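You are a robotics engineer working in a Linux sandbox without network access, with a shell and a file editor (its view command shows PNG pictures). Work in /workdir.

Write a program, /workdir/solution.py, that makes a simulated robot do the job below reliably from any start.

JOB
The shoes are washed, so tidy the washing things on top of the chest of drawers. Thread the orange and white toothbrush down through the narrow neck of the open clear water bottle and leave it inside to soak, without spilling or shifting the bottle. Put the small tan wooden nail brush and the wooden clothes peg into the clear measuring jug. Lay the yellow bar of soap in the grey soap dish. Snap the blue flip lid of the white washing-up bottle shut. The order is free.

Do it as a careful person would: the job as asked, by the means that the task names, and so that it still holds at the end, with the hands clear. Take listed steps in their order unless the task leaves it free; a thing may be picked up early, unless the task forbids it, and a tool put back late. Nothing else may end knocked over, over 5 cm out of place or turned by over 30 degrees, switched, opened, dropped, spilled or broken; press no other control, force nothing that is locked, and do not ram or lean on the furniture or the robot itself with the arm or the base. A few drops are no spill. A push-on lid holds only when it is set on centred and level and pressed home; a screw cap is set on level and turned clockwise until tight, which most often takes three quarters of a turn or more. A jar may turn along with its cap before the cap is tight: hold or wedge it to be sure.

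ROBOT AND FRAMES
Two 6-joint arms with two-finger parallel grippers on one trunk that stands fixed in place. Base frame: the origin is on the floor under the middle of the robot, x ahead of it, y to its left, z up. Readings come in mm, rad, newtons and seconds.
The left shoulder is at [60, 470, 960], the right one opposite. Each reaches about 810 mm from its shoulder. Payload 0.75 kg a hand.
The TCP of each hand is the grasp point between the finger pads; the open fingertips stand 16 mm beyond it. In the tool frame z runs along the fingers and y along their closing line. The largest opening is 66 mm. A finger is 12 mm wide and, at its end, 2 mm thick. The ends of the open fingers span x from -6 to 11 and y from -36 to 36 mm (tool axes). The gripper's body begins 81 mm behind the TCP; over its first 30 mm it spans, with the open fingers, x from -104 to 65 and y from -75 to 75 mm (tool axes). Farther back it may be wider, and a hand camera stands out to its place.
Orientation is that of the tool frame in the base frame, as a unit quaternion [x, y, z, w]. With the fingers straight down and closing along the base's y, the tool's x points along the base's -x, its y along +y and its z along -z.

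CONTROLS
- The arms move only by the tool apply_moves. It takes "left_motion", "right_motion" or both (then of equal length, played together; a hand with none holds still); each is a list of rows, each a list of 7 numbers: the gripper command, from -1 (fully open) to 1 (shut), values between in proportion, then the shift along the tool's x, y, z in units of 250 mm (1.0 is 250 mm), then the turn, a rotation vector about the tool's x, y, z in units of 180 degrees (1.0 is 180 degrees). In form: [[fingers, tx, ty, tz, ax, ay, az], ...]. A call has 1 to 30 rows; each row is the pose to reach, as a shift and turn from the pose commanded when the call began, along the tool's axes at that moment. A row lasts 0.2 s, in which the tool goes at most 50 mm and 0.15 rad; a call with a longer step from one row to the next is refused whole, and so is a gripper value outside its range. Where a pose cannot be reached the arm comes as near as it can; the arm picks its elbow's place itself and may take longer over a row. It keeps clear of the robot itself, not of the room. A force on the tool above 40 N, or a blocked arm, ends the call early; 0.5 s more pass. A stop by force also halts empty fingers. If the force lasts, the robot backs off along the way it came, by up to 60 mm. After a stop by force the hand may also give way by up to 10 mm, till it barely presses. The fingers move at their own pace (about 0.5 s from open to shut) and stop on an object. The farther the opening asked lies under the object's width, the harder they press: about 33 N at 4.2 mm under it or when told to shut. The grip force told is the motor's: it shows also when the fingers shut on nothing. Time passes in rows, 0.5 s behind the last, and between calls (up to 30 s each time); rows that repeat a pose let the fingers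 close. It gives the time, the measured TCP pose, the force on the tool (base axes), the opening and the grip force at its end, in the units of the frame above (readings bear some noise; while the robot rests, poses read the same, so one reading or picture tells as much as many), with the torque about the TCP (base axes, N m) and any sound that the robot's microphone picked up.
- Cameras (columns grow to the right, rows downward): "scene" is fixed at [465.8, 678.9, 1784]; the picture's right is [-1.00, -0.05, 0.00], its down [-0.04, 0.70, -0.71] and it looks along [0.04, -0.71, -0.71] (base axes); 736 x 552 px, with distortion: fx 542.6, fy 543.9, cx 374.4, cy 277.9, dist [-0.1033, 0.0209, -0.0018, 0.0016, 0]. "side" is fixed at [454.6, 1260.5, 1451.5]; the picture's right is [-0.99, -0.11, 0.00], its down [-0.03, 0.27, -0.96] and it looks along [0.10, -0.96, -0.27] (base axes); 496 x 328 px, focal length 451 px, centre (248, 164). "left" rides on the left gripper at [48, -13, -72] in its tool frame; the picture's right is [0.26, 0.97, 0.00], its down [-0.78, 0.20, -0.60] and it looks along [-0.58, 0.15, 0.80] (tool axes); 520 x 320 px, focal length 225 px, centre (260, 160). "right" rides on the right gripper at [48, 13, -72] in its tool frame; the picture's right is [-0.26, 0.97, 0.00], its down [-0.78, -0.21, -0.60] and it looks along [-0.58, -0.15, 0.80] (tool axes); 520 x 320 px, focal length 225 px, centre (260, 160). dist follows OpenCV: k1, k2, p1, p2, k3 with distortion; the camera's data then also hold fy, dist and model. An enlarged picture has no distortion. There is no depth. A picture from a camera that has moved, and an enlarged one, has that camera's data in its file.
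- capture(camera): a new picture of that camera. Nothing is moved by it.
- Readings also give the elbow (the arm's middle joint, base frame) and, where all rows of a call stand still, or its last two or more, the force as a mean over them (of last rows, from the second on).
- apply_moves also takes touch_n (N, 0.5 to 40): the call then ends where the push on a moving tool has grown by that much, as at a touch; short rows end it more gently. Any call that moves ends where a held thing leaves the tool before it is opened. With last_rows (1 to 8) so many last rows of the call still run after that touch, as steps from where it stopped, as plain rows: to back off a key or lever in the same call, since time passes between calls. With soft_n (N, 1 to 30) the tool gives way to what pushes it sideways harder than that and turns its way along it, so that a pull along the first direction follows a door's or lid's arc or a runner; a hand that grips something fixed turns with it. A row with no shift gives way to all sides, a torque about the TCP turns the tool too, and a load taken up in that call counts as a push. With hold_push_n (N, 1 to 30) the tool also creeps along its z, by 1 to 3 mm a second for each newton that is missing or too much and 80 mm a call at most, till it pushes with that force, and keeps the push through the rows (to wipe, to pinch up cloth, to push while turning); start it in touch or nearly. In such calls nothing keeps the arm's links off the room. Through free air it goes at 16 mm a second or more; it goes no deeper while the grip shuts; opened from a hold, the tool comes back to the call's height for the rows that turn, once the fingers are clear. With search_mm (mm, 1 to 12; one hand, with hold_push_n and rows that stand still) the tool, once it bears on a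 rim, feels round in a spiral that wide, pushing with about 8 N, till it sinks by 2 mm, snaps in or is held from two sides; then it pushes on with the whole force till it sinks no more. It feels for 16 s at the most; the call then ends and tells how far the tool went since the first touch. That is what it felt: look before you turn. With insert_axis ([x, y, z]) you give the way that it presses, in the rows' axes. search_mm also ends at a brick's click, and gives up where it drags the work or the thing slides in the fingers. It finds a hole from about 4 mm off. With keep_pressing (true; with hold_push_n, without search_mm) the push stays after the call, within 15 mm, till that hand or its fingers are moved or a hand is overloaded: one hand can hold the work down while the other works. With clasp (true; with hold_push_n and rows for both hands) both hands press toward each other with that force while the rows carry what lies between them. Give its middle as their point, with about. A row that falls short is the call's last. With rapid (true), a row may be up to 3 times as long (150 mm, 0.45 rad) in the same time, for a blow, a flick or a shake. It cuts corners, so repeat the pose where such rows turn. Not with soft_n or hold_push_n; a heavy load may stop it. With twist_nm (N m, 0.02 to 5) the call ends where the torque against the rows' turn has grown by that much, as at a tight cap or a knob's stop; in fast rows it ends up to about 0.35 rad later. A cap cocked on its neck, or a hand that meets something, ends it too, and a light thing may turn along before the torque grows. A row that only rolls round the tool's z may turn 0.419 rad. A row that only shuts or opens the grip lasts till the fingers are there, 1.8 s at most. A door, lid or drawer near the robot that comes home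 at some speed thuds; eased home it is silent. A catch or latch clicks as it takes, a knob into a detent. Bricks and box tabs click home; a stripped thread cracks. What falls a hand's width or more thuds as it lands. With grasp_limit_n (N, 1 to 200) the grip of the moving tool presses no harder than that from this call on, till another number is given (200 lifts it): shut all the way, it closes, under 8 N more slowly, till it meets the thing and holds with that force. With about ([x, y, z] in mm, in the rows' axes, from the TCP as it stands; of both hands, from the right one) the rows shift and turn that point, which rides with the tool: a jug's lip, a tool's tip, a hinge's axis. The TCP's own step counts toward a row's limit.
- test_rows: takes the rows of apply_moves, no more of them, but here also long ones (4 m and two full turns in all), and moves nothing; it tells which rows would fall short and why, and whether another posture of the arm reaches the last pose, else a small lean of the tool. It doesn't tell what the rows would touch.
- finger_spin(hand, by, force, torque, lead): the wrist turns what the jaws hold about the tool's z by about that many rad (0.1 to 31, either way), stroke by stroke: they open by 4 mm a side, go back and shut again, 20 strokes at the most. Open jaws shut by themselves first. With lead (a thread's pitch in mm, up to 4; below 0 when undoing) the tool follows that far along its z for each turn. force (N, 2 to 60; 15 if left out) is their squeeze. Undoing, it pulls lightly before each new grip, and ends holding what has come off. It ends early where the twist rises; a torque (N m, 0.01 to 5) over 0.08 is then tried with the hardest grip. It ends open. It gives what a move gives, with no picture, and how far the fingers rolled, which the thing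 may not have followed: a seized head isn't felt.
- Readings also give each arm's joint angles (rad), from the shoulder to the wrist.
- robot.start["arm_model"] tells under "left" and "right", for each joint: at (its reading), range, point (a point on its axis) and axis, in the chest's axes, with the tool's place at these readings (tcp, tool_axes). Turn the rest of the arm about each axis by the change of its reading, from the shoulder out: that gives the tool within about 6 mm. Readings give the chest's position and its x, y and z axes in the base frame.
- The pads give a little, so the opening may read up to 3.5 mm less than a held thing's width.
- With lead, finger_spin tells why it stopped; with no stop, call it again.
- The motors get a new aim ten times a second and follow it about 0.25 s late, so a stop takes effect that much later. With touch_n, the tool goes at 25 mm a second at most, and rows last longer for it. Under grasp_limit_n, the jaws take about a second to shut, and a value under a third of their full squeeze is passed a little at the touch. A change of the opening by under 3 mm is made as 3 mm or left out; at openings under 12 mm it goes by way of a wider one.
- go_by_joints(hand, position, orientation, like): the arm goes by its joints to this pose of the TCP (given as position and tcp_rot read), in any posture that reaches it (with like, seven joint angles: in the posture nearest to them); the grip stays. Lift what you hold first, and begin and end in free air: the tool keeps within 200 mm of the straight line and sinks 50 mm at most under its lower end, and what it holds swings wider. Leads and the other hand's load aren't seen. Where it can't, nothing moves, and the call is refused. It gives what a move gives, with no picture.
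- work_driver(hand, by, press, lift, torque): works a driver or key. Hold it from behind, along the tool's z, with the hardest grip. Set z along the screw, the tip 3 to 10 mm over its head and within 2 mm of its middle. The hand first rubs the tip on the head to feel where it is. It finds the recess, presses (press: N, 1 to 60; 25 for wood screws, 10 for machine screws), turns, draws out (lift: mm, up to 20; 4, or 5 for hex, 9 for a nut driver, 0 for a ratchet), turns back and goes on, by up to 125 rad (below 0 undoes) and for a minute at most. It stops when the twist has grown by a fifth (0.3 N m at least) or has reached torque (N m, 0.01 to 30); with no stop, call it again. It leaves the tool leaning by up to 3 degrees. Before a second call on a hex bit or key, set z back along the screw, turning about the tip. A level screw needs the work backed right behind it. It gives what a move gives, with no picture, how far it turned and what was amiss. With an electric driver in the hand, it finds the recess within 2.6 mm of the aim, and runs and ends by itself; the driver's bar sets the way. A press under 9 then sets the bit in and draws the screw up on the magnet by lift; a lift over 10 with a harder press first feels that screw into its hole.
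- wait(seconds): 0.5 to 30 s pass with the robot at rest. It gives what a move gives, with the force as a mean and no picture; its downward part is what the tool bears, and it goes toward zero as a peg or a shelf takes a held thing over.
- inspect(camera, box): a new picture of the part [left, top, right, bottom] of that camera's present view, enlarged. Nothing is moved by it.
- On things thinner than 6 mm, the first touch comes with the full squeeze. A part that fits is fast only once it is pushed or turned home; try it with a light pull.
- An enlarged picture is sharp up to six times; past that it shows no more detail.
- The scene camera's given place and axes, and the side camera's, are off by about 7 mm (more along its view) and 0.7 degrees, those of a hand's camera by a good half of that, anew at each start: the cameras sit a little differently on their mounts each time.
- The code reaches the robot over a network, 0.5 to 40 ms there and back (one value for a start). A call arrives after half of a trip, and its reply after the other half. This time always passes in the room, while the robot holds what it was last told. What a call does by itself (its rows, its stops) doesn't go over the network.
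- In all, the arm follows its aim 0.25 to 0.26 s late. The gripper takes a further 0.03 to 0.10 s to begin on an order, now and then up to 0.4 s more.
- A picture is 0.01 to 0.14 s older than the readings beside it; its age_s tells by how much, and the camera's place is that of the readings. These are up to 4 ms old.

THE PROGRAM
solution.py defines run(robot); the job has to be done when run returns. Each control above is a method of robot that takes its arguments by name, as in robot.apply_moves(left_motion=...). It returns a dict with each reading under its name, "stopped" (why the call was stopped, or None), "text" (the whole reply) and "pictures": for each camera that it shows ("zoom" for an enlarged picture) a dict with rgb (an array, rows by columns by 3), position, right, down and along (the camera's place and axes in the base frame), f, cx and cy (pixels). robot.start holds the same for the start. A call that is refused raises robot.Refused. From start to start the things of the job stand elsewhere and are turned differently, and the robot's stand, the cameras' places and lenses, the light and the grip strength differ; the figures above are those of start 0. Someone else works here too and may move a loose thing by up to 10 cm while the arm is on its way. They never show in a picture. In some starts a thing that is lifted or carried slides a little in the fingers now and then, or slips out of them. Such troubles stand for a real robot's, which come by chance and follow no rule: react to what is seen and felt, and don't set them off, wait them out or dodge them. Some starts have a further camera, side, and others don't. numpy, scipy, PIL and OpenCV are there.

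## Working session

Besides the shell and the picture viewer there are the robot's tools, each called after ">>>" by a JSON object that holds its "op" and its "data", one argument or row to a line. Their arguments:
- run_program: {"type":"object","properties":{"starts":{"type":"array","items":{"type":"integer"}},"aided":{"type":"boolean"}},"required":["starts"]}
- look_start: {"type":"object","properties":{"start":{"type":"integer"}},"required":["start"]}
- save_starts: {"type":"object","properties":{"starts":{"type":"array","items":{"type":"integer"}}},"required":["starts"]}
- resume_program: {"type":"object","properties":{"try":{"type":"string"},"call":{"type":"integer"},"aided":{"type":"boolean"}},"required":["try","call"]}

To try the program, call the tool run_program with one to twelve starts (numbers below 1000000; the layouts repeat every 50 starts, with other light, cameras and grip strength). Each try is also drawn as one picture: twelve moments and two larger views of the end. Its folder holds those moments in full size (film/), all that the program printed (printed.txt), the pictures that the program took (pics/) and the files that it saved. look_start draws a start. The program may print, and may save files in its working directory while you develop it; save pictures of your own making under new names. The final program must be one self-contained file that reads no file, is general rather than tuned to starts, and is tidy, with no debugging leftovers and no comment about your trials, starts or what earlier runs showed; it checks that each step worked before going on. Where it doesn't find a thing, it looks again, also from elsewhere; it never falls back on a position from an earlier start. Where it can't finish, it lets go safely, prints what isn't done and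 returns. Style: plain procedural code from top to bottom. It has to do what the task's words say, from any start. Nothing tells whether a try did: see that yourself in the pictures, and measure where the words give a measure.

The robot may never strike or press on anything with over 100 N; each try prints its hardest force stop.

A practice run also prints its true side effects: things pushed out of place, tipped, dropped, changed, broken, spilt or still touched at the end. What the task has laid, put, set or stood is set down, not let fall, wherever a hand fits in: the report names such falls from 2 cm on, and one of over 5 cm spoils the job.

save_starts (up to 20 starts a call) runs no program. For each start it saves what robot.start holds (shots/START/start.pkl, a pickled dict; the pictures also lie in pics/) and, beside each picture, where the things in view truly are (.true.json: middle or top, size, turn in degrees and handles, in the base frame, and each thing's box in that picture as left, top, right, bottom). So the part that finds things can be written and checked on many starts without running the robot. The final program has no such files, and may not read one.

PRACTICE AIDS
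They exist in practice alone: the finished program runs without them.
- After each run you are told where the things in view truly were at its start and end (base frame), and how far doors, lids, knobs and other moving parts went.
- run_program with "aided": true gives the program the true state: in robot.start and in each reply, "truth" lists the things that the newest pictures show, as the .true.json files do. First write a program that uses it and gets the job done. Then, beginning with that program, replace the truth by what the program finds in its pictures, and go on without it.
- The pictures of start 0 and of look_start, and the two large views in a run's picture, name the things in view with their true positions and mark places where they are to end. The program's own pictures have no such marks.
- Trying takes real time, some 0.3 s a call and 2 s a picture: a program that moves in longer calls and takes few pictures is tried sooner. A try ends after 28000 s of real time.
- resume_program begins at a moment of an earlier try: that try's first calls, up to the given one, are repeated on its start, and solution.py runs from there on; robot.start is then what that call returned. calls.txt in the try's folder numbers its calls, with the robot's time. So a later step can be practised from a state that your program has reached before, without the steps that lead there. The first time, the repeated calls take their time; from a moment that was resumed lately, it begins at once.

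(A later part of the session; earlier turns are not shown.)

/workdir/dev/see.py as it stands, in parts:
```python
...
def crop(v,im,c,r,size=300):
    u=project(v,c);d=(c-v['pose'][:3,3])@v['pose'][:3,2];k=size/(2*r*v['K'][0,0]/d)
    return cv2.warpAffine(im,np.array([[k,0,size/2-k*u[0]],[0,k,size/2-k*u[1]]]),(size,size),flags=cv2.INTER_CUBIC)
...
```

View /workdir/runs/031_start7320/film.png

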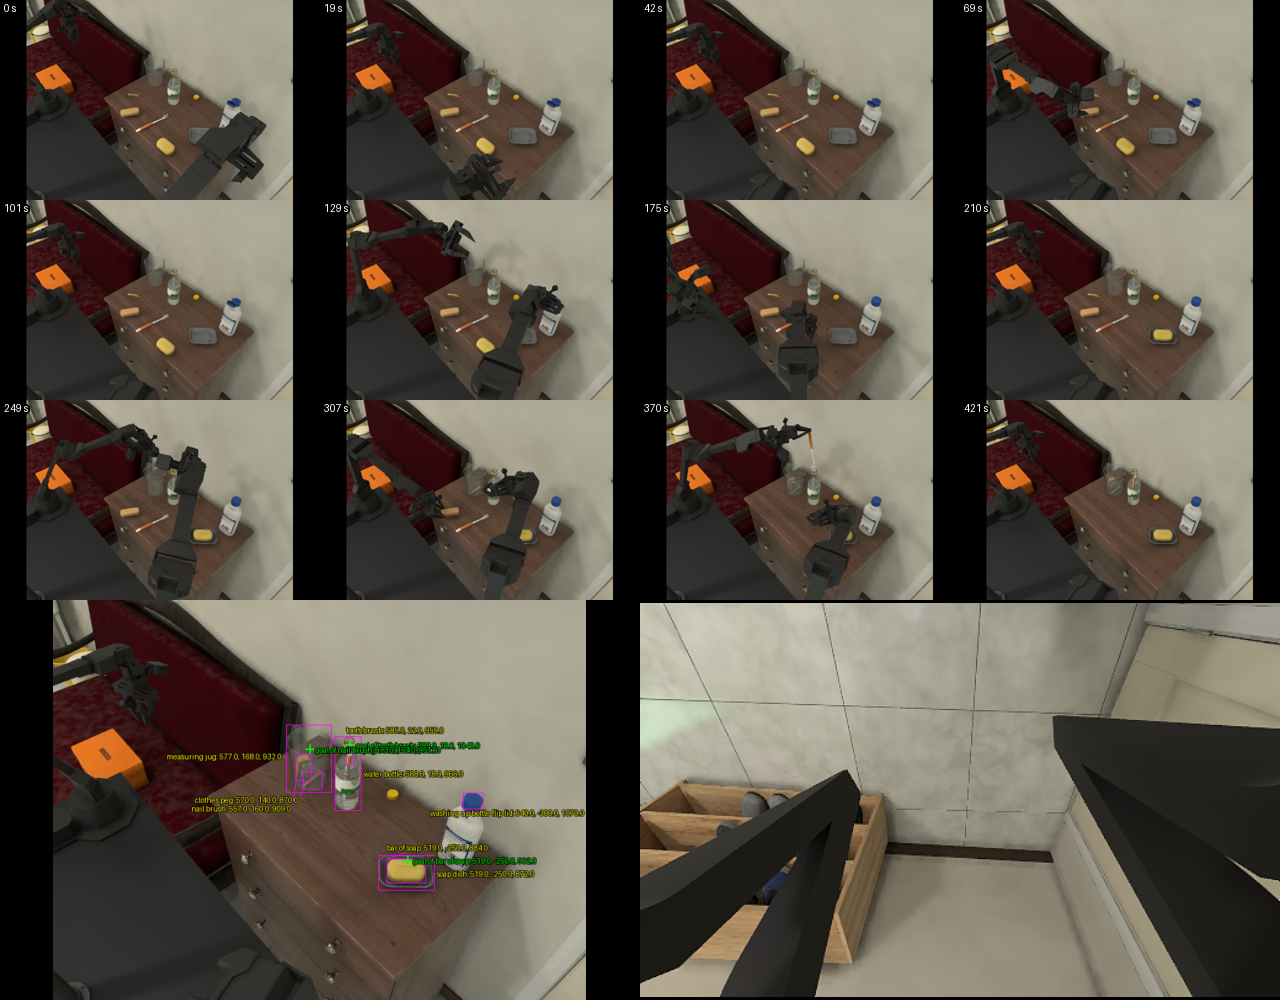

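>>> {"op": "run_program", "data": {
  "starts": [51331,51332,51334,51335,51336,51338,51339,51341,51342,51343,51345,51346]
}}

```text
start 51331: the program ran to its end; ended at 513 s after 285 calls; force stops 0; side effects: none; picture: runs/032_start51331/film.png
truly, at the start (base frame, mm): toothbrush middle [470.0, 26.0, 868.0], turned -85.0 degrees; water bottle middle [555.0, -192.0, 966.0], turned -7.0 degrees; clothes peg middle [464.0, 213.0, 865.0], turned -11.0 degrees; measuring jug middle [658.0, 182.0, 932.0], turned -163.0 degrees; nail brush middle [391.0, -90.0, 877.0], turned -8.0 degrees; washing up bottle flip lid middle [600.0, -300.0, 1074.0], turned to 150.0 degrees (shut 0.0, open 150.0); bar of soap middle [418.0, -210.0, 875.0], turned 170.0 degrees; soap dish middle [453.0, -335.0, 872.0], turned -108.0 degrees; washing up bottle middle [640.0, -300.0, 963.0], turned 90.0 degrees; light switch rocker middle [736.0, -480.0, 1243.0], turned to 7.0 degrees (shut -7.0, open 7.0)
truly, at the end (base frame, mm): toothbrush middle [552.0, -195.0, 959.0], turned -137.0 degrees; water bottle middle [555.0, -192.0, 966.0], turned -7.0 degrees; clothes peg middle [649.0, 207.0, 899.0], turned -39.0 degrees; measuring jug middle [657.0, 182.0, 932.0], turned -162.0 degrees; nail brush middle [660.0, 184.0, 912.0], turned -9.0 degrees; washing up bottle flip lid middle [640.0, -300.0, 1070.0], turned to -0.0 degrees (shut 0.0, open 150.0); bar of soap middle [450.0, -334.0, 884.0], turned 71.0 degrees; soap dish middle [452.0, -335.0, 872.0], turned -108.0 degrees; washing up bottle middle [640.0, -300.0, 963.0], turned 90.0 degrees
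truly, parts that move: washing up bottle flip lid turns from 0 (shut) to 150 (open) degrees: 150 at the start, -0 to 150 on the way, -0 at the end; light switch rocker turns from -7 (shut) to 7 (open) degrees: 7 at the start, 7 to 7 on the way, 7 at the end; top chest drawer slides from 0 (shut) to 313 (open) mm: 0 at the start, 0 to 0 on the way, 0 at the end; second chest drawer slides from 0 (shut) to 313 (open) mm: 0 at the start, 0 to 0 on the way, 0 at the end
The toothbrush isn't where it was seen before.
All done.

start 51332: the program ran to its end; ended at 440 s after 245 calls; force stops 0; side effects: none; picture: runs/032_start51332/film.png
truly, at the start (base frame, mm): toothbrush middle [508.0, -156.0, 868.0], turned -108.0 degrees; water bottle middle [707.0, -244.0, 966.0], turned 20.0 degrees; clothes peg middle [344.0, 67.0, 865.0], turned 18.0 degrees; measuring jug middle [510.0, 111.0, 932.0], turned 175.0 degrees; nail brush middle [358.0, -17.0, 877.0], turned -177.0 degrees; washing up bottle flip lid middle [600.0, -400.0, 1074.0], turned to 150.0 degrees (shut 0.0, open 150.0); bar of soap middle [383.0, -176.0, 875.0], turned 154.0 degrees; soap dish middle [383.0, -377.0, 872.0], turned 90.0 degrees; washing up bottle middle [640.0, -400.0, 963.0], turned 90.0 degrees
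truly, at the end (base frame, mm): toothbrush middle [703.0, -243.0, 959.0], turned 179.0 degrees; water bottle middle [707.0, -244.0, 966.0], turned 20.0 degrees; clothes peg middle [590.0, 128.0, 869.0], turned -36.0 degrees; measuring jug middle [579.0, 129.0, 932.0], turned 178.0 degrees; nail brush middle [606.0, 116.0, 919.0], turned -47.0 degrees; washing up bottle flip lid middle [640.0, -400.0, 1070.0], turned to -0.0 degrees (shut 0.0, open 150.0); bar of soap middle [383.0, -378.0, 884.0], turned 91.0 degrees; soap dish middle [383.0, -377.0, 872.0], turned 90.0 degrees; washing up bottle middle [640.0, -400.0, 963.0], turned 90.0 degrees
truly, parts that move: washing up bottle flip lid turns from 0 (shut) to 150 (open) degrees: 150 at the start, -0 to 150 on the way, -0 at the end; light switch rocker turns from -7 (shut) to 7 (open) degrees: 7 at the start, 7 to 7 on the way, 7 at the end; top chest drawer slides from 0 (shut) to 313 (open) mm: 0 at the start, 0 to 0 on the way, 0 at the end; second chest drawer slides from 0 (shut) to 313 (open) mm: 0 at the start, 0 to 0 on the way, 0 at the end
All done.

start 51334: the program ran to its end; ended at 440 s after 260 calls; force stops 0; side effects: none; picture: runs/032_start51334/film.png
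truly, at the start (base frame, mm): toothbrush middle [471.0, 118.0, 868.0], turned 6.0 degrees; water bottle middle [484.0, 17.0, 966.0], turned -60.0 degrees; clothes peg middle [356.0, 257.0, 865.0], turned -163.0 degrees; measuring jug middle [574.0, 271.0, 932.0], turned 22.0 degrees; nail brush middle [357.0, 183.0, 877.0], turned 4.0 degrees; washing up bottle flip lid middle [600.0, -200.0, 1074.0], turned to 150.0 degrees (shut 0.0, open 150.0); bar of soap middle [373.0, -182.0, 875.0], turned -154.0 degrees; soap dish middle [544.0, -226.0, 872.0], turned -106.0 degrees
truly, at the end (base frame, mm): toothbrush middle [478.0, 21.0, 959.0], turned 150.0 degrees; water bottle middle [483.0, 17.0, 966.0], turned -59.0 degrees; clothes peg middle [566.0, 260.0, 869.0], turned -162.0 degrees; measuring jug middle [573.0, 271.0, 932.0], turned 22.0 degrees; nail brush middle [534.0, 265.0, 909.0], turned 78.0 degrees; washing up bottle flip lid middle [640.0, -200.0, 1070.0], turned to -0.0 degrees (shut 0.0, open 150.0); bar of soap middle [541.0, -226.0, 884.0], turned 74.0 degrees; soap dish middle [543.0, -226.0, 872.0], turned -107.0 degrees
truly, parts that move: washing up bottle flip lid turns from 0 (shut) to 150 (open) degrees: 150 at the start, -0 to 150 on the way, -0 at the end; light switch rocker turns from -7 (shut) to 7 (open) degrees: 7 at the start, 7 to 7 on the way, 7 at the end; top chest drawer slides from 0 (shut) to 313 (open) mm: 0 at the start, 0 to 0 on the way, 0 at the end; second chest drawer slides from 0 (shut) to 313 (open) mm: 0 at the start, 0 to 0 on the way, 0 at the end
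All done.

start 51335: the program ran to its end; ended at 479 s after 281 calls; force stops 0; side effects: none; picture: runs/032_start51335/film.png
truly, at the start (base frame, mm): toothbrush middle [494.0, 18.0, 868.0], turned -73.0 degrees; water bottle middle [510.0, -129.0, 966.0], turned 160.0 degrees; clothes peg middle [376.0, 127.0, 865.0], turned -50.0 degrees; measuring jug middle [571.0, 214.0, 932.0], turned 14.0 degrees; nail brush middle [376.0, -25.0, 877.0], turned 34.0 degrees; washing up bottle flip lid middle [600.0, -300.0, 1074.0], turned to 150.0 degrees (shut 0.0, open 150.0); bar of soap middle [368.0, -132.0, 875.0], turned 106.0 degrees; soap dish middle [527.0, -276.0, 872.0], turned -81.0 degrees; washing up bottle middle [640.0, -300.0, 963.0], turned 90.0 degrees; light switch rocker middle [736.0, -480.0, 1243.0], turned to 7.0 degrees (shut -7.0, open 7.0)
truly, at the end (base frame, mm): toothbrush middle [509.0, -132.0, 959.0], turned -126.0 degrees; water bottle middle [510.0, -129.0, 966.0], turned 159.0 degrees; clothes peg middle [566.0, 196.0, 869.0], turned -149.0 degrees; measuring jug middle [569.0, 215.0, 932.0], turned 13.0 degrees; nail brush middle [555.0, 208.0, 890.0], turned -13.0 degrees; washing up bottle flip lid middle [640.0, -300.0, 1070.0], turned to -0.0 degrees (shut 0.0, open 150.0); bar of soap middle [524.0, -275.0, 884.0], turned 99.0 degrees; soap dish middle [527.0, -276.0, 872.0], turned -81.0 degrees; washing up bottle middle [640.0, -300.0, 963.0], turned 90.0 degrees
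truly, parts that move: washing up bottle flip lid turns from 0 (shut) to 150 (open) degrees: 150 at the start, -0 to 150 on the way, -0 at the end; light switch rocker turns from -7 (shut) to 7 (open) degrees: 7 at the start, 7 to 7 on the way, 7 at the end; top chest drawer slides from 0 (shut) to 313 (open) mm: 0 at the start, 0 to 0 on the way, 0 at the end; second chest drawer slides from 0 (shut) to 313 (open) mm: 0 at the start, 0 to 0 on the way, 0 at the end
All done.

start 51336: the program ran to its end; ended at 572 s after 332 calls; force stops 0; side effects: none; picture: runs/032_start51336/film.png
truly, at the start (base frame, mm): toothbrush middle [479.0, -15.0, 868.0], turned -87.0 degrees; water bottle middle [586.0, -27.0, 966.0], turned 99.0 degrees; clothes peg middle [341.0, 238.0, 865.0], turned 68.0 degrees; measuring jug middle [650.0, 208.0, 932.0], turned -136.0 degrees; nail brush middle [373.0, 75.0, 877.0], turned -104.0 degrees; washing up bottle flip lid middle [600.0, -300.0, 1074.0], turned to 150.0 degrees (shut 0.0, open 150.0); bar of soap middle [370.0, -127.0, 875.0], turned 5.0 degrees; soap dish middle [528.0, -289.0, 872.0], turned 126.0 degrees; washing up bottle middle [640.0, -300.0, 963.0], turned 90.0 degrees; light switch rocker middle [736.0, -480.0, 1243.0], turned to 7.0 degrees (shut -7.0, open 7.0)
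truly, at the end (base frame, mm): toothbrush middle [585.0, -29.0, 959.0], turned -118.0 degrees; water bottle middle [586.0, -27.0, 966.0], turned 99.0 degrees; clothes peg middle [670.0, 241.0, 869.0], turned 156.0 degrees; measuring jug middle [649.0, 208.0, 932.0], turned -136.0 degrees; nail brush middle [651.0, 211.0, 908.0], turned 112.0 degrees; washing up bottle flip lid middle [640.0, -300.0, 1070.0], turned to -0.0 degrees (shut 0.0, open 150.0); bar of soap middle [527.0, -289.0, 884.0], turned -52.0 degrees; soap dish middle [528.0, -289.0, 872.0], turned 126.0 degrees
truly, parts that move: washing up bottle flip lid turns from 0 (shut) to 150 (open) degrees: 150 at the start, -0 to 150 on the way, -0 at the end; light switch rocker turns from -7 (shut) to 7 (open) degrees: 7 at the start, 7 to 7 on the way, 7 at the end; top chest drawer slides from 0 (shut) to 313 (open) mm: 0 at the start, 0 to 0 on the way, 0 at the end; second chest drawer slides from 0 (shut) to 313 (open) mm: 0 at the start, 0 to 0 on the way, 0 at the end
The left arm was stopped in row 1 (left hand): the held thing left the tool; the commanded pose is now the measured one
The nail brush slipped out of the fingers.
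All done.

start 51338: the program ran to its end; ended at 439 s after 253 calls; force stops 0; side effects: none; picture: runs/032_start51338/film.png
truly, at the start (base frame, mm): toothbrush middle [458.0, -51.0, 868.0], turned -11.0 degrees; water bottle middle [673.0, -140.0, 966.0], turned -145.0 degrees; clothes peg middle [437.0, 263.0, 865.0], turned 9.0 degrees; measuring jug middle [674.0, 252.0, 932.0], turned -93.0 degrees; nail brush middle [399.0, 118.0, 877.0], turned 153.0 degrees; washing up bottle flip lid middle [600.0, -250.0, 1074.0], turned to 150.0 degrees (shut 0.0, open 150.0); bar of soap middle [396.0, -200.0, 875.0], turned -44.0 degrees; soap dish middle [526.0, -186.0, 872.0], turned 5.0 degrees; light switch rocker middle [736.0, -430.0, 1243.0], turned to 7.0 degrees (shut -7.0, open 7.0)
truly, at the end (base frame, mm): toothbrush middle [667.0, -141.0, 959.0], turned -175.0 degrees; water bottle middle [673.0, -140.0, 966.0], turned -145.0 degrees; clothes peg middle [674.0, 267.0, 869.0], turned -9.0 degrees; measuring jug middle [674.0, 252.0, 932.0], turned -93.0 degrees; nail brush middle [669.0, 247.0, 917.0], turned -60.0 degrees; washing up bottle flip lid middle [640.0, -250.0, 1070.0], turned to -0.0 degrees (shut 0.0, open 150.0); bar of soap middle [526.0, -187.0, 884.0], turned 5.0 degrees; soap dish middle [526.0, -186.0, 872.0], turned 5.0 degrees
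truly, parts that move: washing up bottle flip lid turns from 0 (shut) to 150 (open) degrees: 150 at the start, -0 to 150 on the way, -0 at the end; light switch rocker turns from -7 (shut) to 7 (open) degrees: 7 at the start, 7 to 7 on the way, 7 at the end; top chest drawer slides from 0 (shut) to 313 (open) mm: 0 at the start, 0 to 0 on the way, 0 at the end; second chest drawer slides from 0 (shut) to 313 (open) mm: 0 at the start, 0 to 0 on the way, 0 at the end
All done.

start 51339: the program ran to its end; ended at 468 s after 250 calls; force stops 0; side effects: none; picture: runs/032_start51339/film.png
truly, at the start (base frame, mm): toothbrush middle [517.0, -137.0, 868.0], turned 0.0 degrees; water bottle middle [674.0, -253.0, 966.0], turned 156.0 degrees; clothes peg middle [414.0, 111.0, 865.0], turned 83.0 degrees; measuring jug middle [607.0, 81.0, 932.0], turned -109.0 degrees; nail brush middle [346.0, -96.0, 877.0], turned 104.0 degrees; washing up bottle flip lid middle [600.0, -400.0, 1074.0], turned to 150.0 degrees (shut 0.0, open 150.0); bar of soap middle [393.0, -321.0, 875.0], turned -76.0 degrees; soap dish middle [519.0, -367.0, 872.0], turned 50.0 degrees; washing up bottle middle [640.0, -400.0, 963.0], turned 90.0 degrees
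truly, at the end (base frame, mm): toothbrush middle [669.0, -253.0, 959.0], turned 177.0 degrees; water bottle middle [674.0, -253.0, 966.0], turned 156.0 degrees; clothes peg middle [620.0, 91.0, 869.0], turned 156.0 degrees; measuring jug middle [607.0, 81.0, 932.0], turned -109.0 degrees; nail brush middle [631.0, 84.0, 919.0], turned -35.0 degrees; washing up bottle flip lid middle [640.0, -400.0, 1070.0], turned to -0.0 degrees (shut 0.0, open 150.0); bar of soap middle [517.0, -366.0, 884.0], turned -130.0 degrees; soap dish middle [518.0, -367.0, 872.0], turned 49.0 degrees; washing up bottle middle [640.0, -400.0, 963.0], turned 90.0 degrees
truly, parts that move: washing up bottle flip lid turns from 0 (shut) to 150 (open) degrees: 150 at the start, -0 to 150 on the way, -0 at the end; light switch rocker turns from -7 (shut) to 7 (open) degrees: 7 at the start, 7 to 7 on the way, 7 at the end; top chest drawer slides from 0 (shut) to 313 (open) mm: 0 at the start, 0 to 0 on the way, 0 at the end; second chest drawer slides from 0 (shut) to 313 (open) mm: 0 at the start, 0 to 0 on the way, 0 at the end
The peg isn't where it was seen before.
All done.

start 51341: the program ran to its end; ended at 804 s after 476 calls; force stops 0; side effects: none; picture: runs/032_start51341/film.png
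truly, at the start (base frame, mm): toothbrush middle [480.0, 79.0, 868.0], turned 102.0 degrees; water bottle middle [550.0, -93.0, 966.0], turned 103.0 degrees; clothes peg middle [562.0, 113.0, 865.0], turned -112.0 degrees; measuring jug middle [669.0, 188.0, 932.0], turned 91.0 degrees; nail brush middle [365.0, 19.0, 877.0], turned 28.0 degrees; washing up bottle flip lid middle [600.0, -300.0, 1074.0], turned to 150.0 degrees (shut 0.0, open 150.0); bar of soap middle [384.0, -316.0, 875.0], turned 63.0 degrees; soap dish middle [526.0, -220.0, 872.0], turned -31.0 degrees; washing up bottle middle [640.0, -300.0, 963.0], turned 90.0 degrees; light switch rocker middle [736.0, -480.0, 1243.0], turned to 7.0 degrees (shut -7.0, open 7.0)
truly, at the end (base frame, mm): toothbrush middle [543.0, -95.0, 959.0], turned -164.0 degrees; water bottle middle [550.0, -93.0, 966.0], turned 103.0 degrees; clothes peg middle [644.0, 185.0, 897.0], turned -26.0 degrees; measuring jug middle [669.0, 188.0, 932.0], turned 91.0 degrees; nail brush middle [694.0, 164.0, 911.0], turned 171.0 degrees; washing up bottle flip lid middle [640.0, -300.0, 1070.0], turned to -0.0 degrees (shut 0.0, open 150.0); bar of soap middle [526.0, -220.0, 884.0], turned -30.0 degrees; soap dish middle [524.0, -222.0, 872.0], turned -29.0 degrees
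truly, parts that move: washing up bottle flip lid turns from 0 (shut) to 150 (open) degrees: 150 at the start, -0 to 150 on the way, -0 at the end; light switch rocker turns from -7 (shut) to 7 (open) degrees: 7 at the start, 7 to 7 on the way, 7 at the end; top chest drawer slides from 0 (shut) to 313 (open) mm: 0 at the start, 0 to 0 on the way, 0 at the end; second chest drawer slides from 0 (shut) to 313 (open) mm: 0 at the start, 0 to 0 on the way, 0 at the end
The soap isn't where it was seen before.
The right arm was stopped in row 10 (right hand): the held thing left the tool; the commanded pose is now the measured one
The soap slipped out of the fingers.
The left arm was stopped in row 5 (left hand): the held thing left the tool; the commanded pose is now the measured one
The nail brush slipped out of the fingers.
All done.

start 51342: the program ran to its end; ended at 442 s after 261 calls; force stops 0; side effects: none; picture: runs/032_start51342/film.png
truly, at the start (base frame, mm): toothbrush middle [560.0, -100.0, 868.0], turned 128.0 degrees; water bottle middle [714.0, -220.0, 966.0], turned 28.0 degrees; clothes peg middle [560.0, 207.0, 865.0], turned -123.0 degrees; measuring jug middle [716.0, 131.0, 932.0], turned -83.0 degrees; nail brush middle [480.0, 122.0, 877.0], turned 5.0 degrees; washing up bottle flip lid middle [650.0, -350.0, 1074.0], turned to 150.0 degrees (shut 0.0, open 150.0); bar of soap middle [548.0, -228.0, 875.0], turned -179.0 degrees; soap dish middle [536.0, -390.0, 872.0], turned -59.0 degrees
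truly, at the end (base frame, mm): toothbrush middle [710.0, -218.0, 959.0], turned 152.0 degrees; water bottle middle [714.0, -220.0, 966.0], turned 28.0 degrees; clothes peg middle [713.0, 123.0, 869.0], turned 174.0 degrees; measuring jug middle [718.0, 132.0, 932.0], turned -84.0 degrees; nail brush middle [694.0, 148.0, 909.0], turned 63.0 degrees; washing up bottle flip lid middle [690.0, -350.0, 1070.0], turned to -0.0 degrees (shut 0.0, open 150.0); bar of soap middle [535.0, -392.0, 884.0], turned 121.0 degrees; soap dish middle [536.0, -390.0, 872.0], turned -59.0 degrees
truly, parts that move: washing up bottle flip lid turns from 0 (shut) to 150 (open) degrees: 150 at the start, -0 to 150 on the way, -0 at the end; light switch rocker turns from -7 (shut) to 7 (open) degrees: 7 at the start, 7 to 7 on the way, 7 at the end; top chest drawer slides from 0 (shut) to 313 (open) mm: 0 at the start, 0 to 0 on the way, 0 at the end; second chest drawer slides from 0 (shut) to 313 (open) mm: 0 at the start, 0 to 0 on the way, 0 at the end
All done.

start 51343: the program ran to its end; ended at 570 s after 299 calls; force stops 0; side effects: none; picture: runs/032_start51343/film.png
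truly, at the start (base frame, mm): toothbrush middle [506.0, -84.0, 868.0], turned -111.0 degrees; water bottle middle [613.0, -171.0, 966.0], turned 113.0 degrees; clothes peg middle [516.0, 103.0, 865.0], turned 104.0 degrees; measuring jug middle [664.0, 89.0, 933.0], turned -176.0 degrees; nail brush middle [360.0, -82.0, 877.0], turned 120.0 degrees; washing up bottle flip lid middle [600.0, -400.0, 1074.0], turned to 150.0 degrees (shut 0.0, open 150.0); bar of soap middle [400.0, -213.0, 875.0], turned -81.0 degrees; soap dish middle [528.0, -414.0, 872.0], turned -24.0 degrees; washing up bottle middle [640.0, -400.0, 963.0], turned 90.0 degrees
truly, at the end (base frame, mm): toothbrush middle [609.0, -177.0, 959.0], turned -121.0 degrees; water bottle middle [613.0, -171.0, 966.0], turned 113.0 degrees; clothes peg middle [683.0, 78.0, 869.0], turned -29.0 degrees; measuring jug middle [664.0, 89.0, 933.0], turned -175.0 degrees; nail brush middle [670.0, 115.0, 913.0], turned 88.0 degrees; washing up bottle flip lid middle [640.0, -400.0, 1070.0], turned to -0.0 degrees (shut 0.0, open 150.0); bar of soap middle [528.0, -415.0, 884.0], turned -24.0 degrees; soap dish middle [528.0, -414.0, 872.0], turned -24.0 degrees; washing up bottle middle [640.0, -400.0, 963.0], turned 90.0 degrees
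truly, parts that move: washing up bottle flip lid turns from 0 (shut) to 150 (open) degrees: 150 at the start, -0 to 150 on the way, -0 at the end; light switch rocker turns from -7 (shut) to 7 (open) degrees: 7 at the start, 7 to 7 on the way, 7 at the end; top chest drawer slides from 0 (shut) to 313 (open) mm: 0 at the start, 0 to 0 on the way, 0 at the end; second chest drawer slides from 0 (shut) to 313 (open) mm: 0 at the start, 0 to 0 on the way, 0 at the end
The left arm was stopped in row 5 (left hand): the held thing left the tool; the commanded pose is now the measured one
The nail brush slipped out of the fingers.
The right arm was stopped in row 10 (right hand): the held thing left the tool; the commanded pose is now the measured one
The toothbrush slipped out of the fingers.
All done.

start 51345: the program ran to its end; ended at 520 s after 297 calls; force stops 0; side effects: none; picture: runs/032_start51345/film.png
truly, at the start (base frame, mm): toothbrush middle [514.0, -187.0, 868.0], turned 123.0 degrees; water bottle middle [630.0, -157.0, 966.0], turned -6.0 degrees; clothes peg middle [357.0, -8.0, 865.0], turned 27.0 degrees; measuring jug middle [608.0, 119.0, 932.0], turned -5.0 degrees; nail brush middle [471.0, 4.0, 877.0], turned -3.0 degrees; washing up bottle flip lid middle [600.0, -400.0, 1074.0], turned to 150.0 degrees (shut 0.0, open 150.0); bar of soap middle [350.0, -294.0, 875.0], turned -111.0 degrees; soap dish middle [442.0, -437.0, 872.0], turned -100.0 degrees; washing up bottle middle [640.0, -400.0, 963.0], turned 90.0 degrees
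truly, at the end (base frame, mm): toothbrush middle [622.0, -158.0, 959.0], turned -172.0 degrees; water bottle middle [630.0, -157.0, 966.0], turned -6.0 degrees; clothes peg middle [617.0, 146.0, 900.0], turned -126.0 degrees; measuring jug middle [608.0, 119.0, 932.0], turned -5.0 degrees; nail brush middle [610.0, 112.0, 911.0], turned -174.0 degrees; washing up bottle flip lid middle [640.0, -400.0, 1070.0], turned to -0.0 degrees (shut 0.0, open 150.0); bar of soap middle [443.0, -437.0, 884.0], turned -100.0 degrees; soap dish middle [442.0, -437.0, 872.0], turned -100.0 degrees
truly, parts that move: washing up bottle flip lid turns from 0 (shut) to 150 (open) degrees: 150 at the start, -0 to 150 on the way, -0 at the end; light switch rocker turns from -7 (shut) to 7 (open) degrees: 7 at the start, 7 to 7 on the way, 7 at the end; top chest drawer slides from 0 (shut) to 313 (open) mm: 0 at the start, 0 to 0 on the way, 0 at the end; second chest drawer slides from 0 (shut) to 313 (open) mm: 0 at the start, 0 to 0 on the way, 0 at the end
The soap isn't where it was seen before.
All done.

start 51346: the program ran to its end; ended at 478 s after 287 calls; force stops 0; side effects: none; picture: runs/032_start51346/film.png
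truly, at the start (base frame, mm): toothbrush middle [460.0, 24.0, 868.0], turned 86.0 degrees; water bottle middle [648.0, -152.0, 966.0], turned 145.0 degrees; clothes peg middle [452.0, 181.0, 865.0], turned 26.0 degrees; measuring jug middle [656.0, 119.0, 932.0], turned 148.0 degrees; nail brush middle [367.0, -35.0, 877.0], turned -139.0 degrees; washing up bottle flip lid middle [600.0, -300.0, 1074.0], turned to 150.0 degrees (shut 0.0, open 150.0); bar of soap middle [493.0, -142.0, 875.0], turned 140.0 degrees; soap dish middle [399.0, -335.0, 872.0], turned 144.0 degrees; washing up bottle middle [640.0, -300.0, 963.0], turned 90.0 degrees; light switch rocker middle [736.0, -480.0, 1243.0], turned to 7.0 degrees (shut -7.0, open 7.0)
truly, at the end (base frame, mm): toothbrush middle [642.0, -154.0, 959.0], turned -162.0 degrees; water bottle middle [648.0, -152.0, 966.0], turned 145.0 degrees; clothes peg middle [645.0, 134.0, 899.0], turned -44.0 degrees; measuring jug middle [656.0, 119.0, 932.0], turned 148.0 degrees; nail brush middle [679.0, 92.0, 910.0], turned 152.0 degrees; washing up bottle flip lid middle [640.0, -300.0, 1070.0], turned to -0.0 degrees (shut 0.0, open 150.0); bar of soap middle [396.0, -336.0, 884.0], turned 144.0 degrees; soap dish middle [399.0, -335.0, 872.0], turned 144.0 degrees
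truly, parts that move: washing up bottle flip lid turns from 0 (shut) to 150 (open) degrees: 150 at the start, -0 to 150 on the way, -0 at the end; light switch rocker turns from -7 (shut) to 7 (open) degrees: 7 at the start, 7 to 7 on the way, 7 at the end; top chest drawer slides from 0 (shut) to 313 (open) mm: 0 at the start, 0 to 0 on the way, 0 at the end; second chest drawer slides from 0 (shut) to 313 (open) mm: 0 at the start, 0 to 0 on the way, 0 at the end
The peg isn't where it was seen before.
All done.
```

```bash
cd /workdir && python3 - <<'E'
from PIL import Image, ImageDraw
import glob
for run in ('031','032'):
    ds=sorted(glob.glob(f'runs/{run}_start*'))
    o=Image.new('RGB',(4*480,3*360))
    for k,d in enumerate(ds):
        i=Image.open(sorted(glob.glob(d+'/film/11_*'))[0]).convert('RGB').crop((53,0,587,400)).resize((480,360),Image.LANCZOS)
        ImageDraw.Draw(i).text((4,4),d.split('start')[1],fill=(255,255,0)); o.paste(i,((k%4)*480,(k//4)*360))
    o.save(f'v/end{run}.png')
E
md5sum solution.py runs/029_start300/solution.py runs/032_start51346/solution.py
echo "--- leftovers:"; grep -nE "DEV|truth|\bopen\(|imread|imwrite|np\.load|pickle|\bD\(|TODO|^class " solution.py
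echo "--- prints:"; grep -n "print(" solution.py
echo "--- slips:"; grep -c "slipped" runs/029_*/printed.txt runs/03[012]_*/printed.txt | grep -v ":0"
echo "--- all done:"; grep -l "All done" runs/029_*/printed.txt runs/03[012]_*/printed.txt | wc -l
```

```text
9b1e1d26e6e00d0e687f69a14c57faf1  solution.py
9b1e1d26e6e00d0e687f69a14c57faf1  runs/029_start300/solution.py
9b1e1d26e6e00d0e687f69a14c57faf1  runs/032_start51346/solution.py
--- leftovers:
--- prints:
369:    print("The", hand, "arm was", reason)
1496:        print("The", name, "isn't where it was seen before.")
1827:        print("The", name, "slipped out of the fingers.")
1837:    print("The robot refused a call:", refusal)
1875:    print("Not done: " + ", ".join(undone) if undone else "All done.")
--- slips:
runs/029_start302/printed.txt:1
runs/029_start309/printed.txt:1
runs/030_start319/printed.txt:3
runs/032_start51336/printed.txt:1
runs/032_start51341/printed.txt:2
runs/032_start51343/printed.txt:2
--- all done:
48
```

View /workdir/v/end031.png

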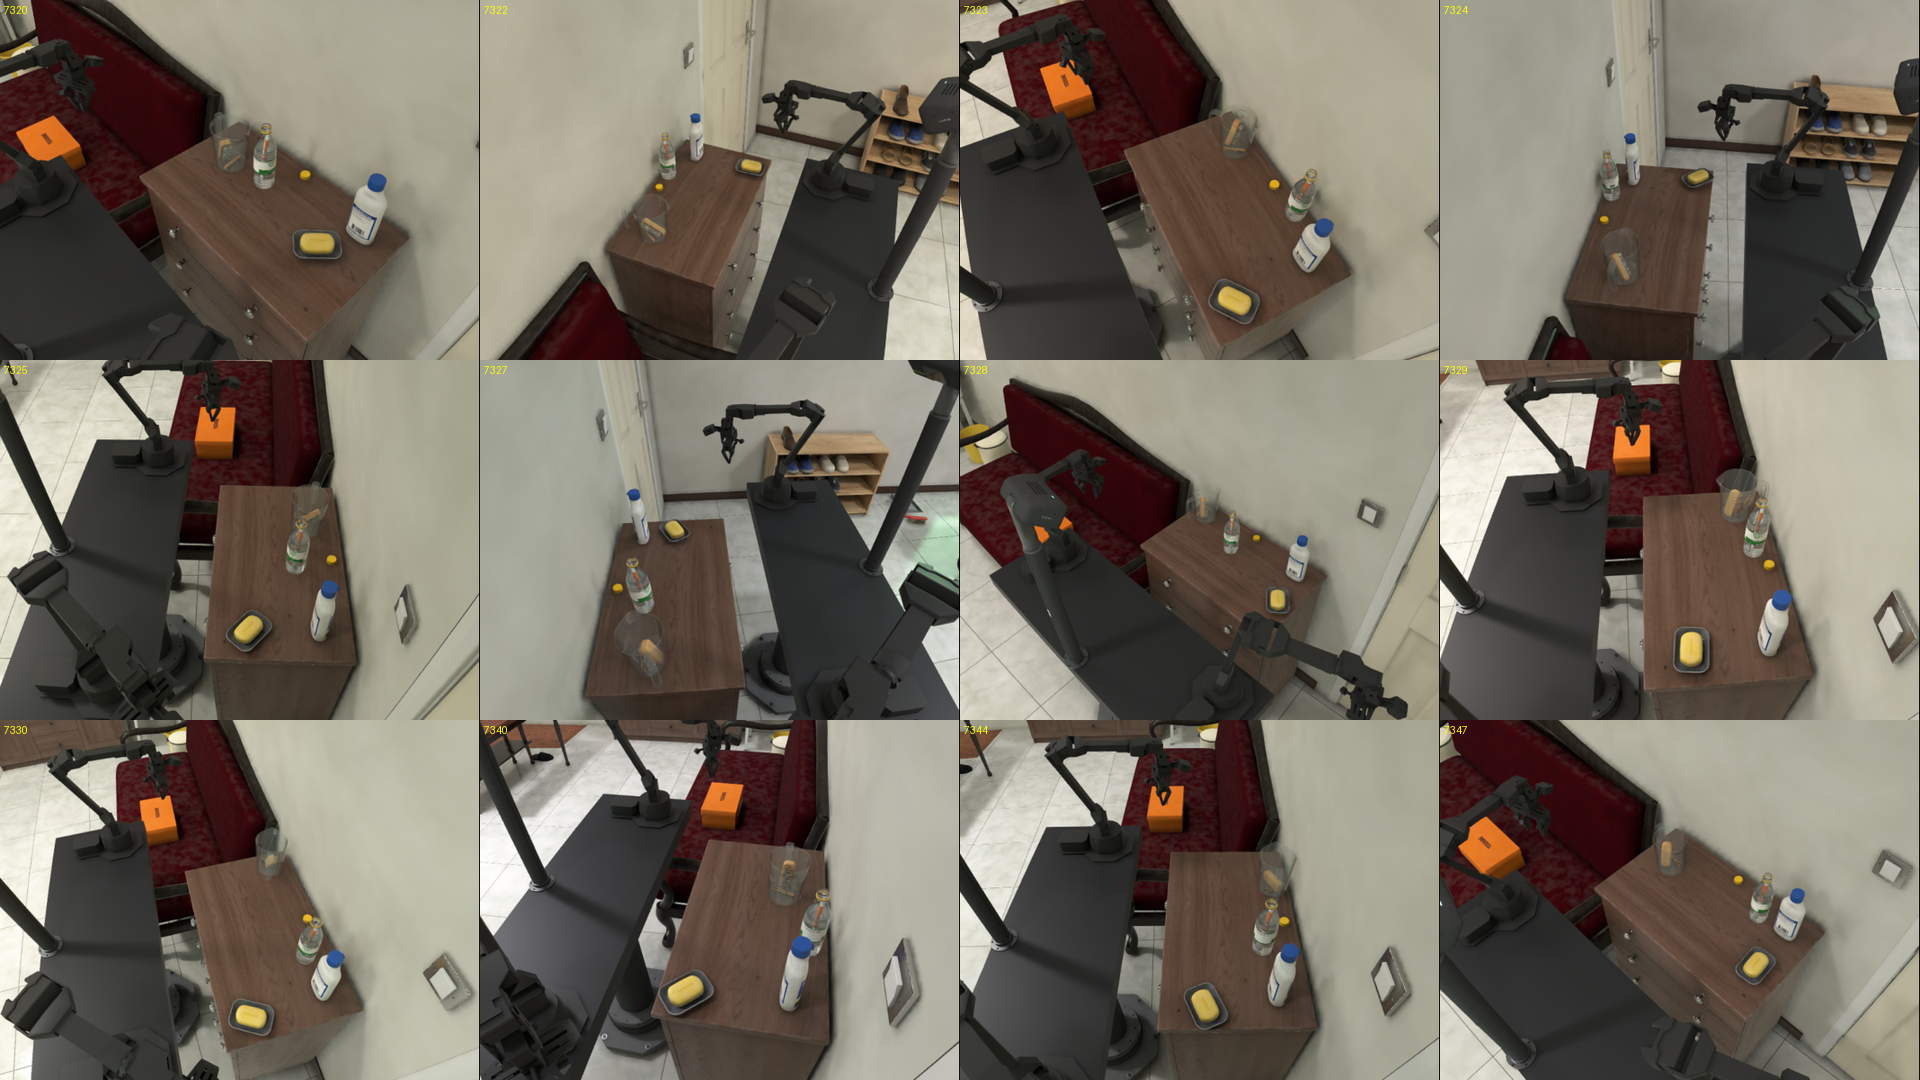

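View /workdir/v/end032.png

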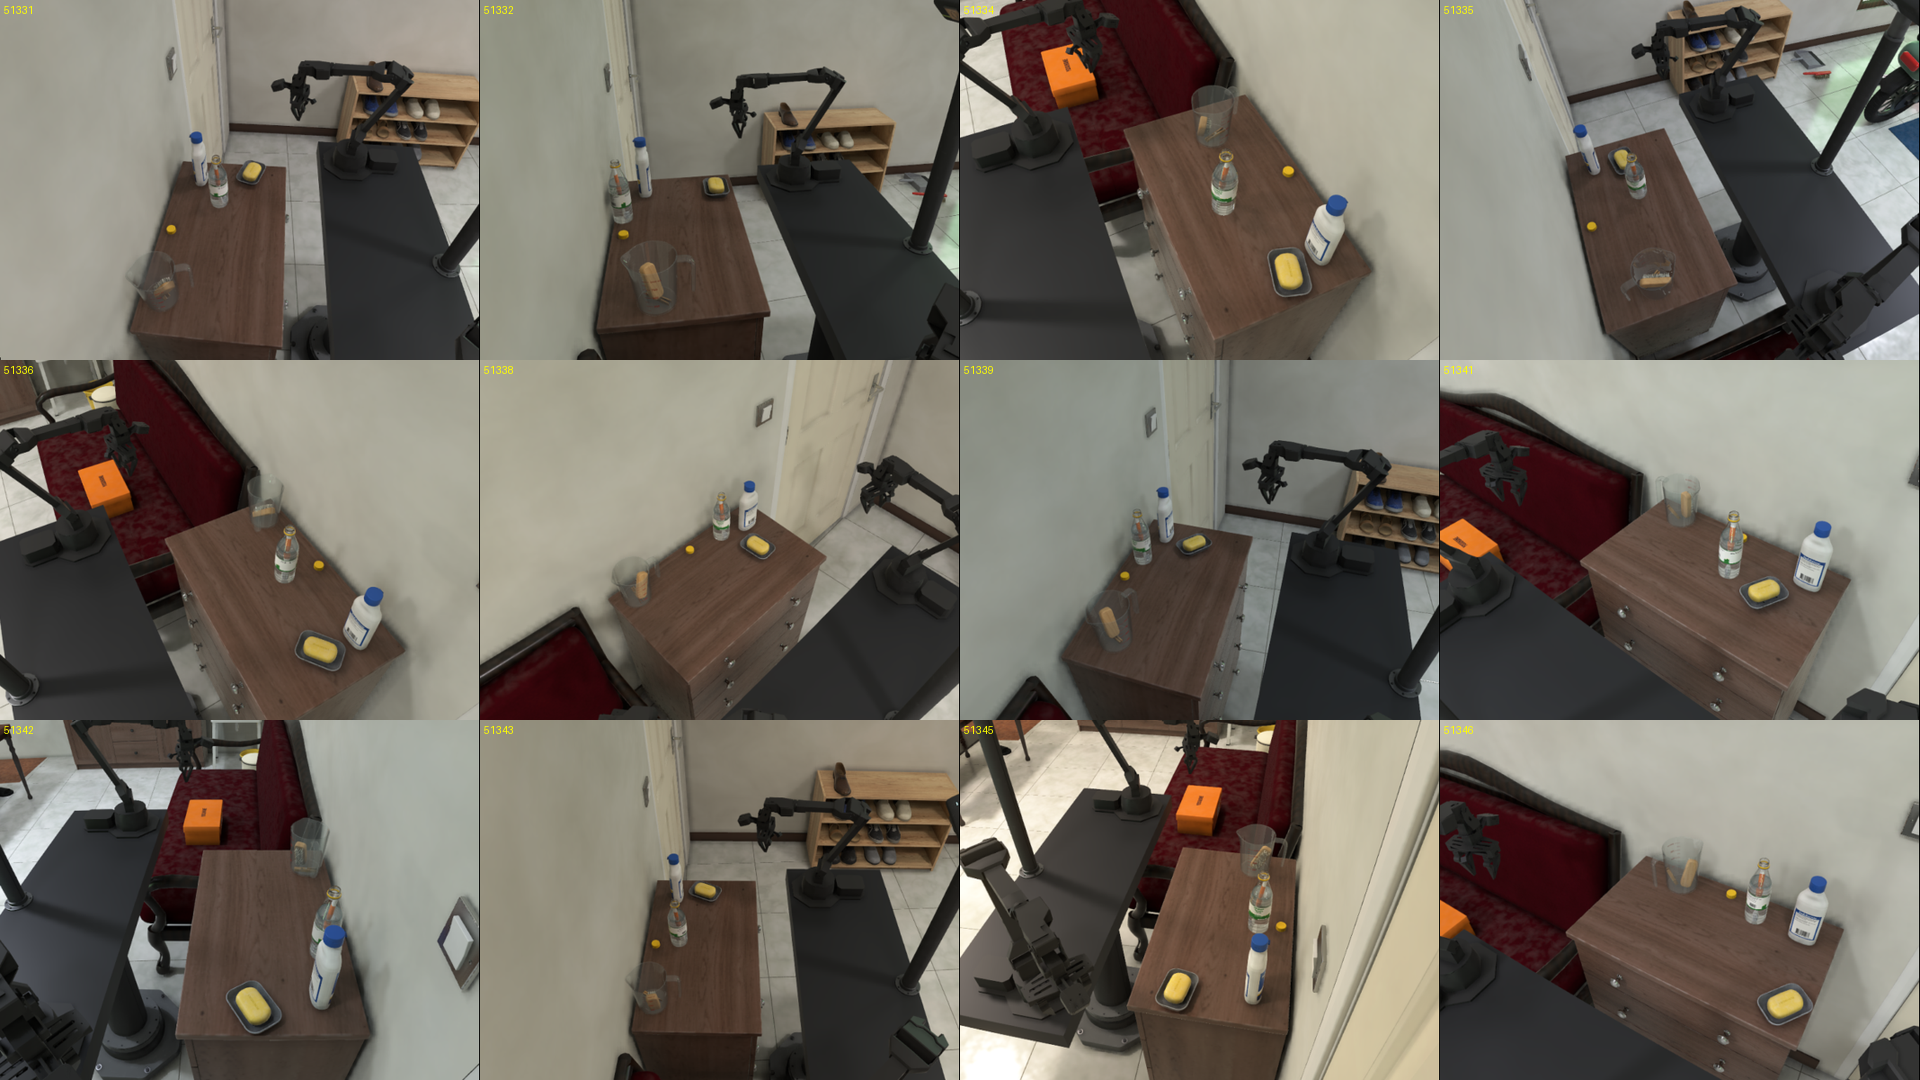

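View /workdir/runs/032_start51332/film.png

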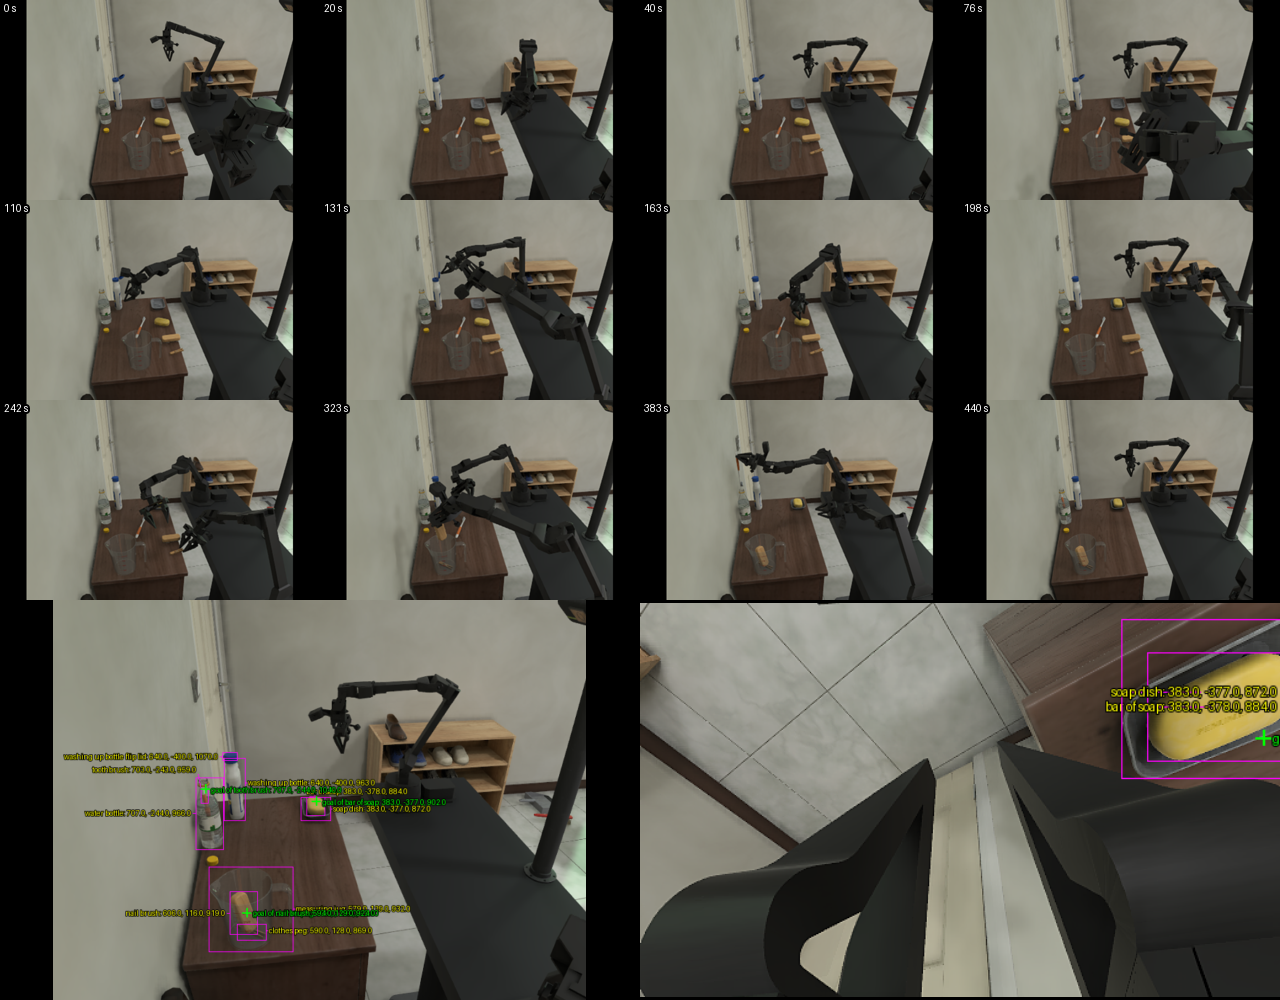

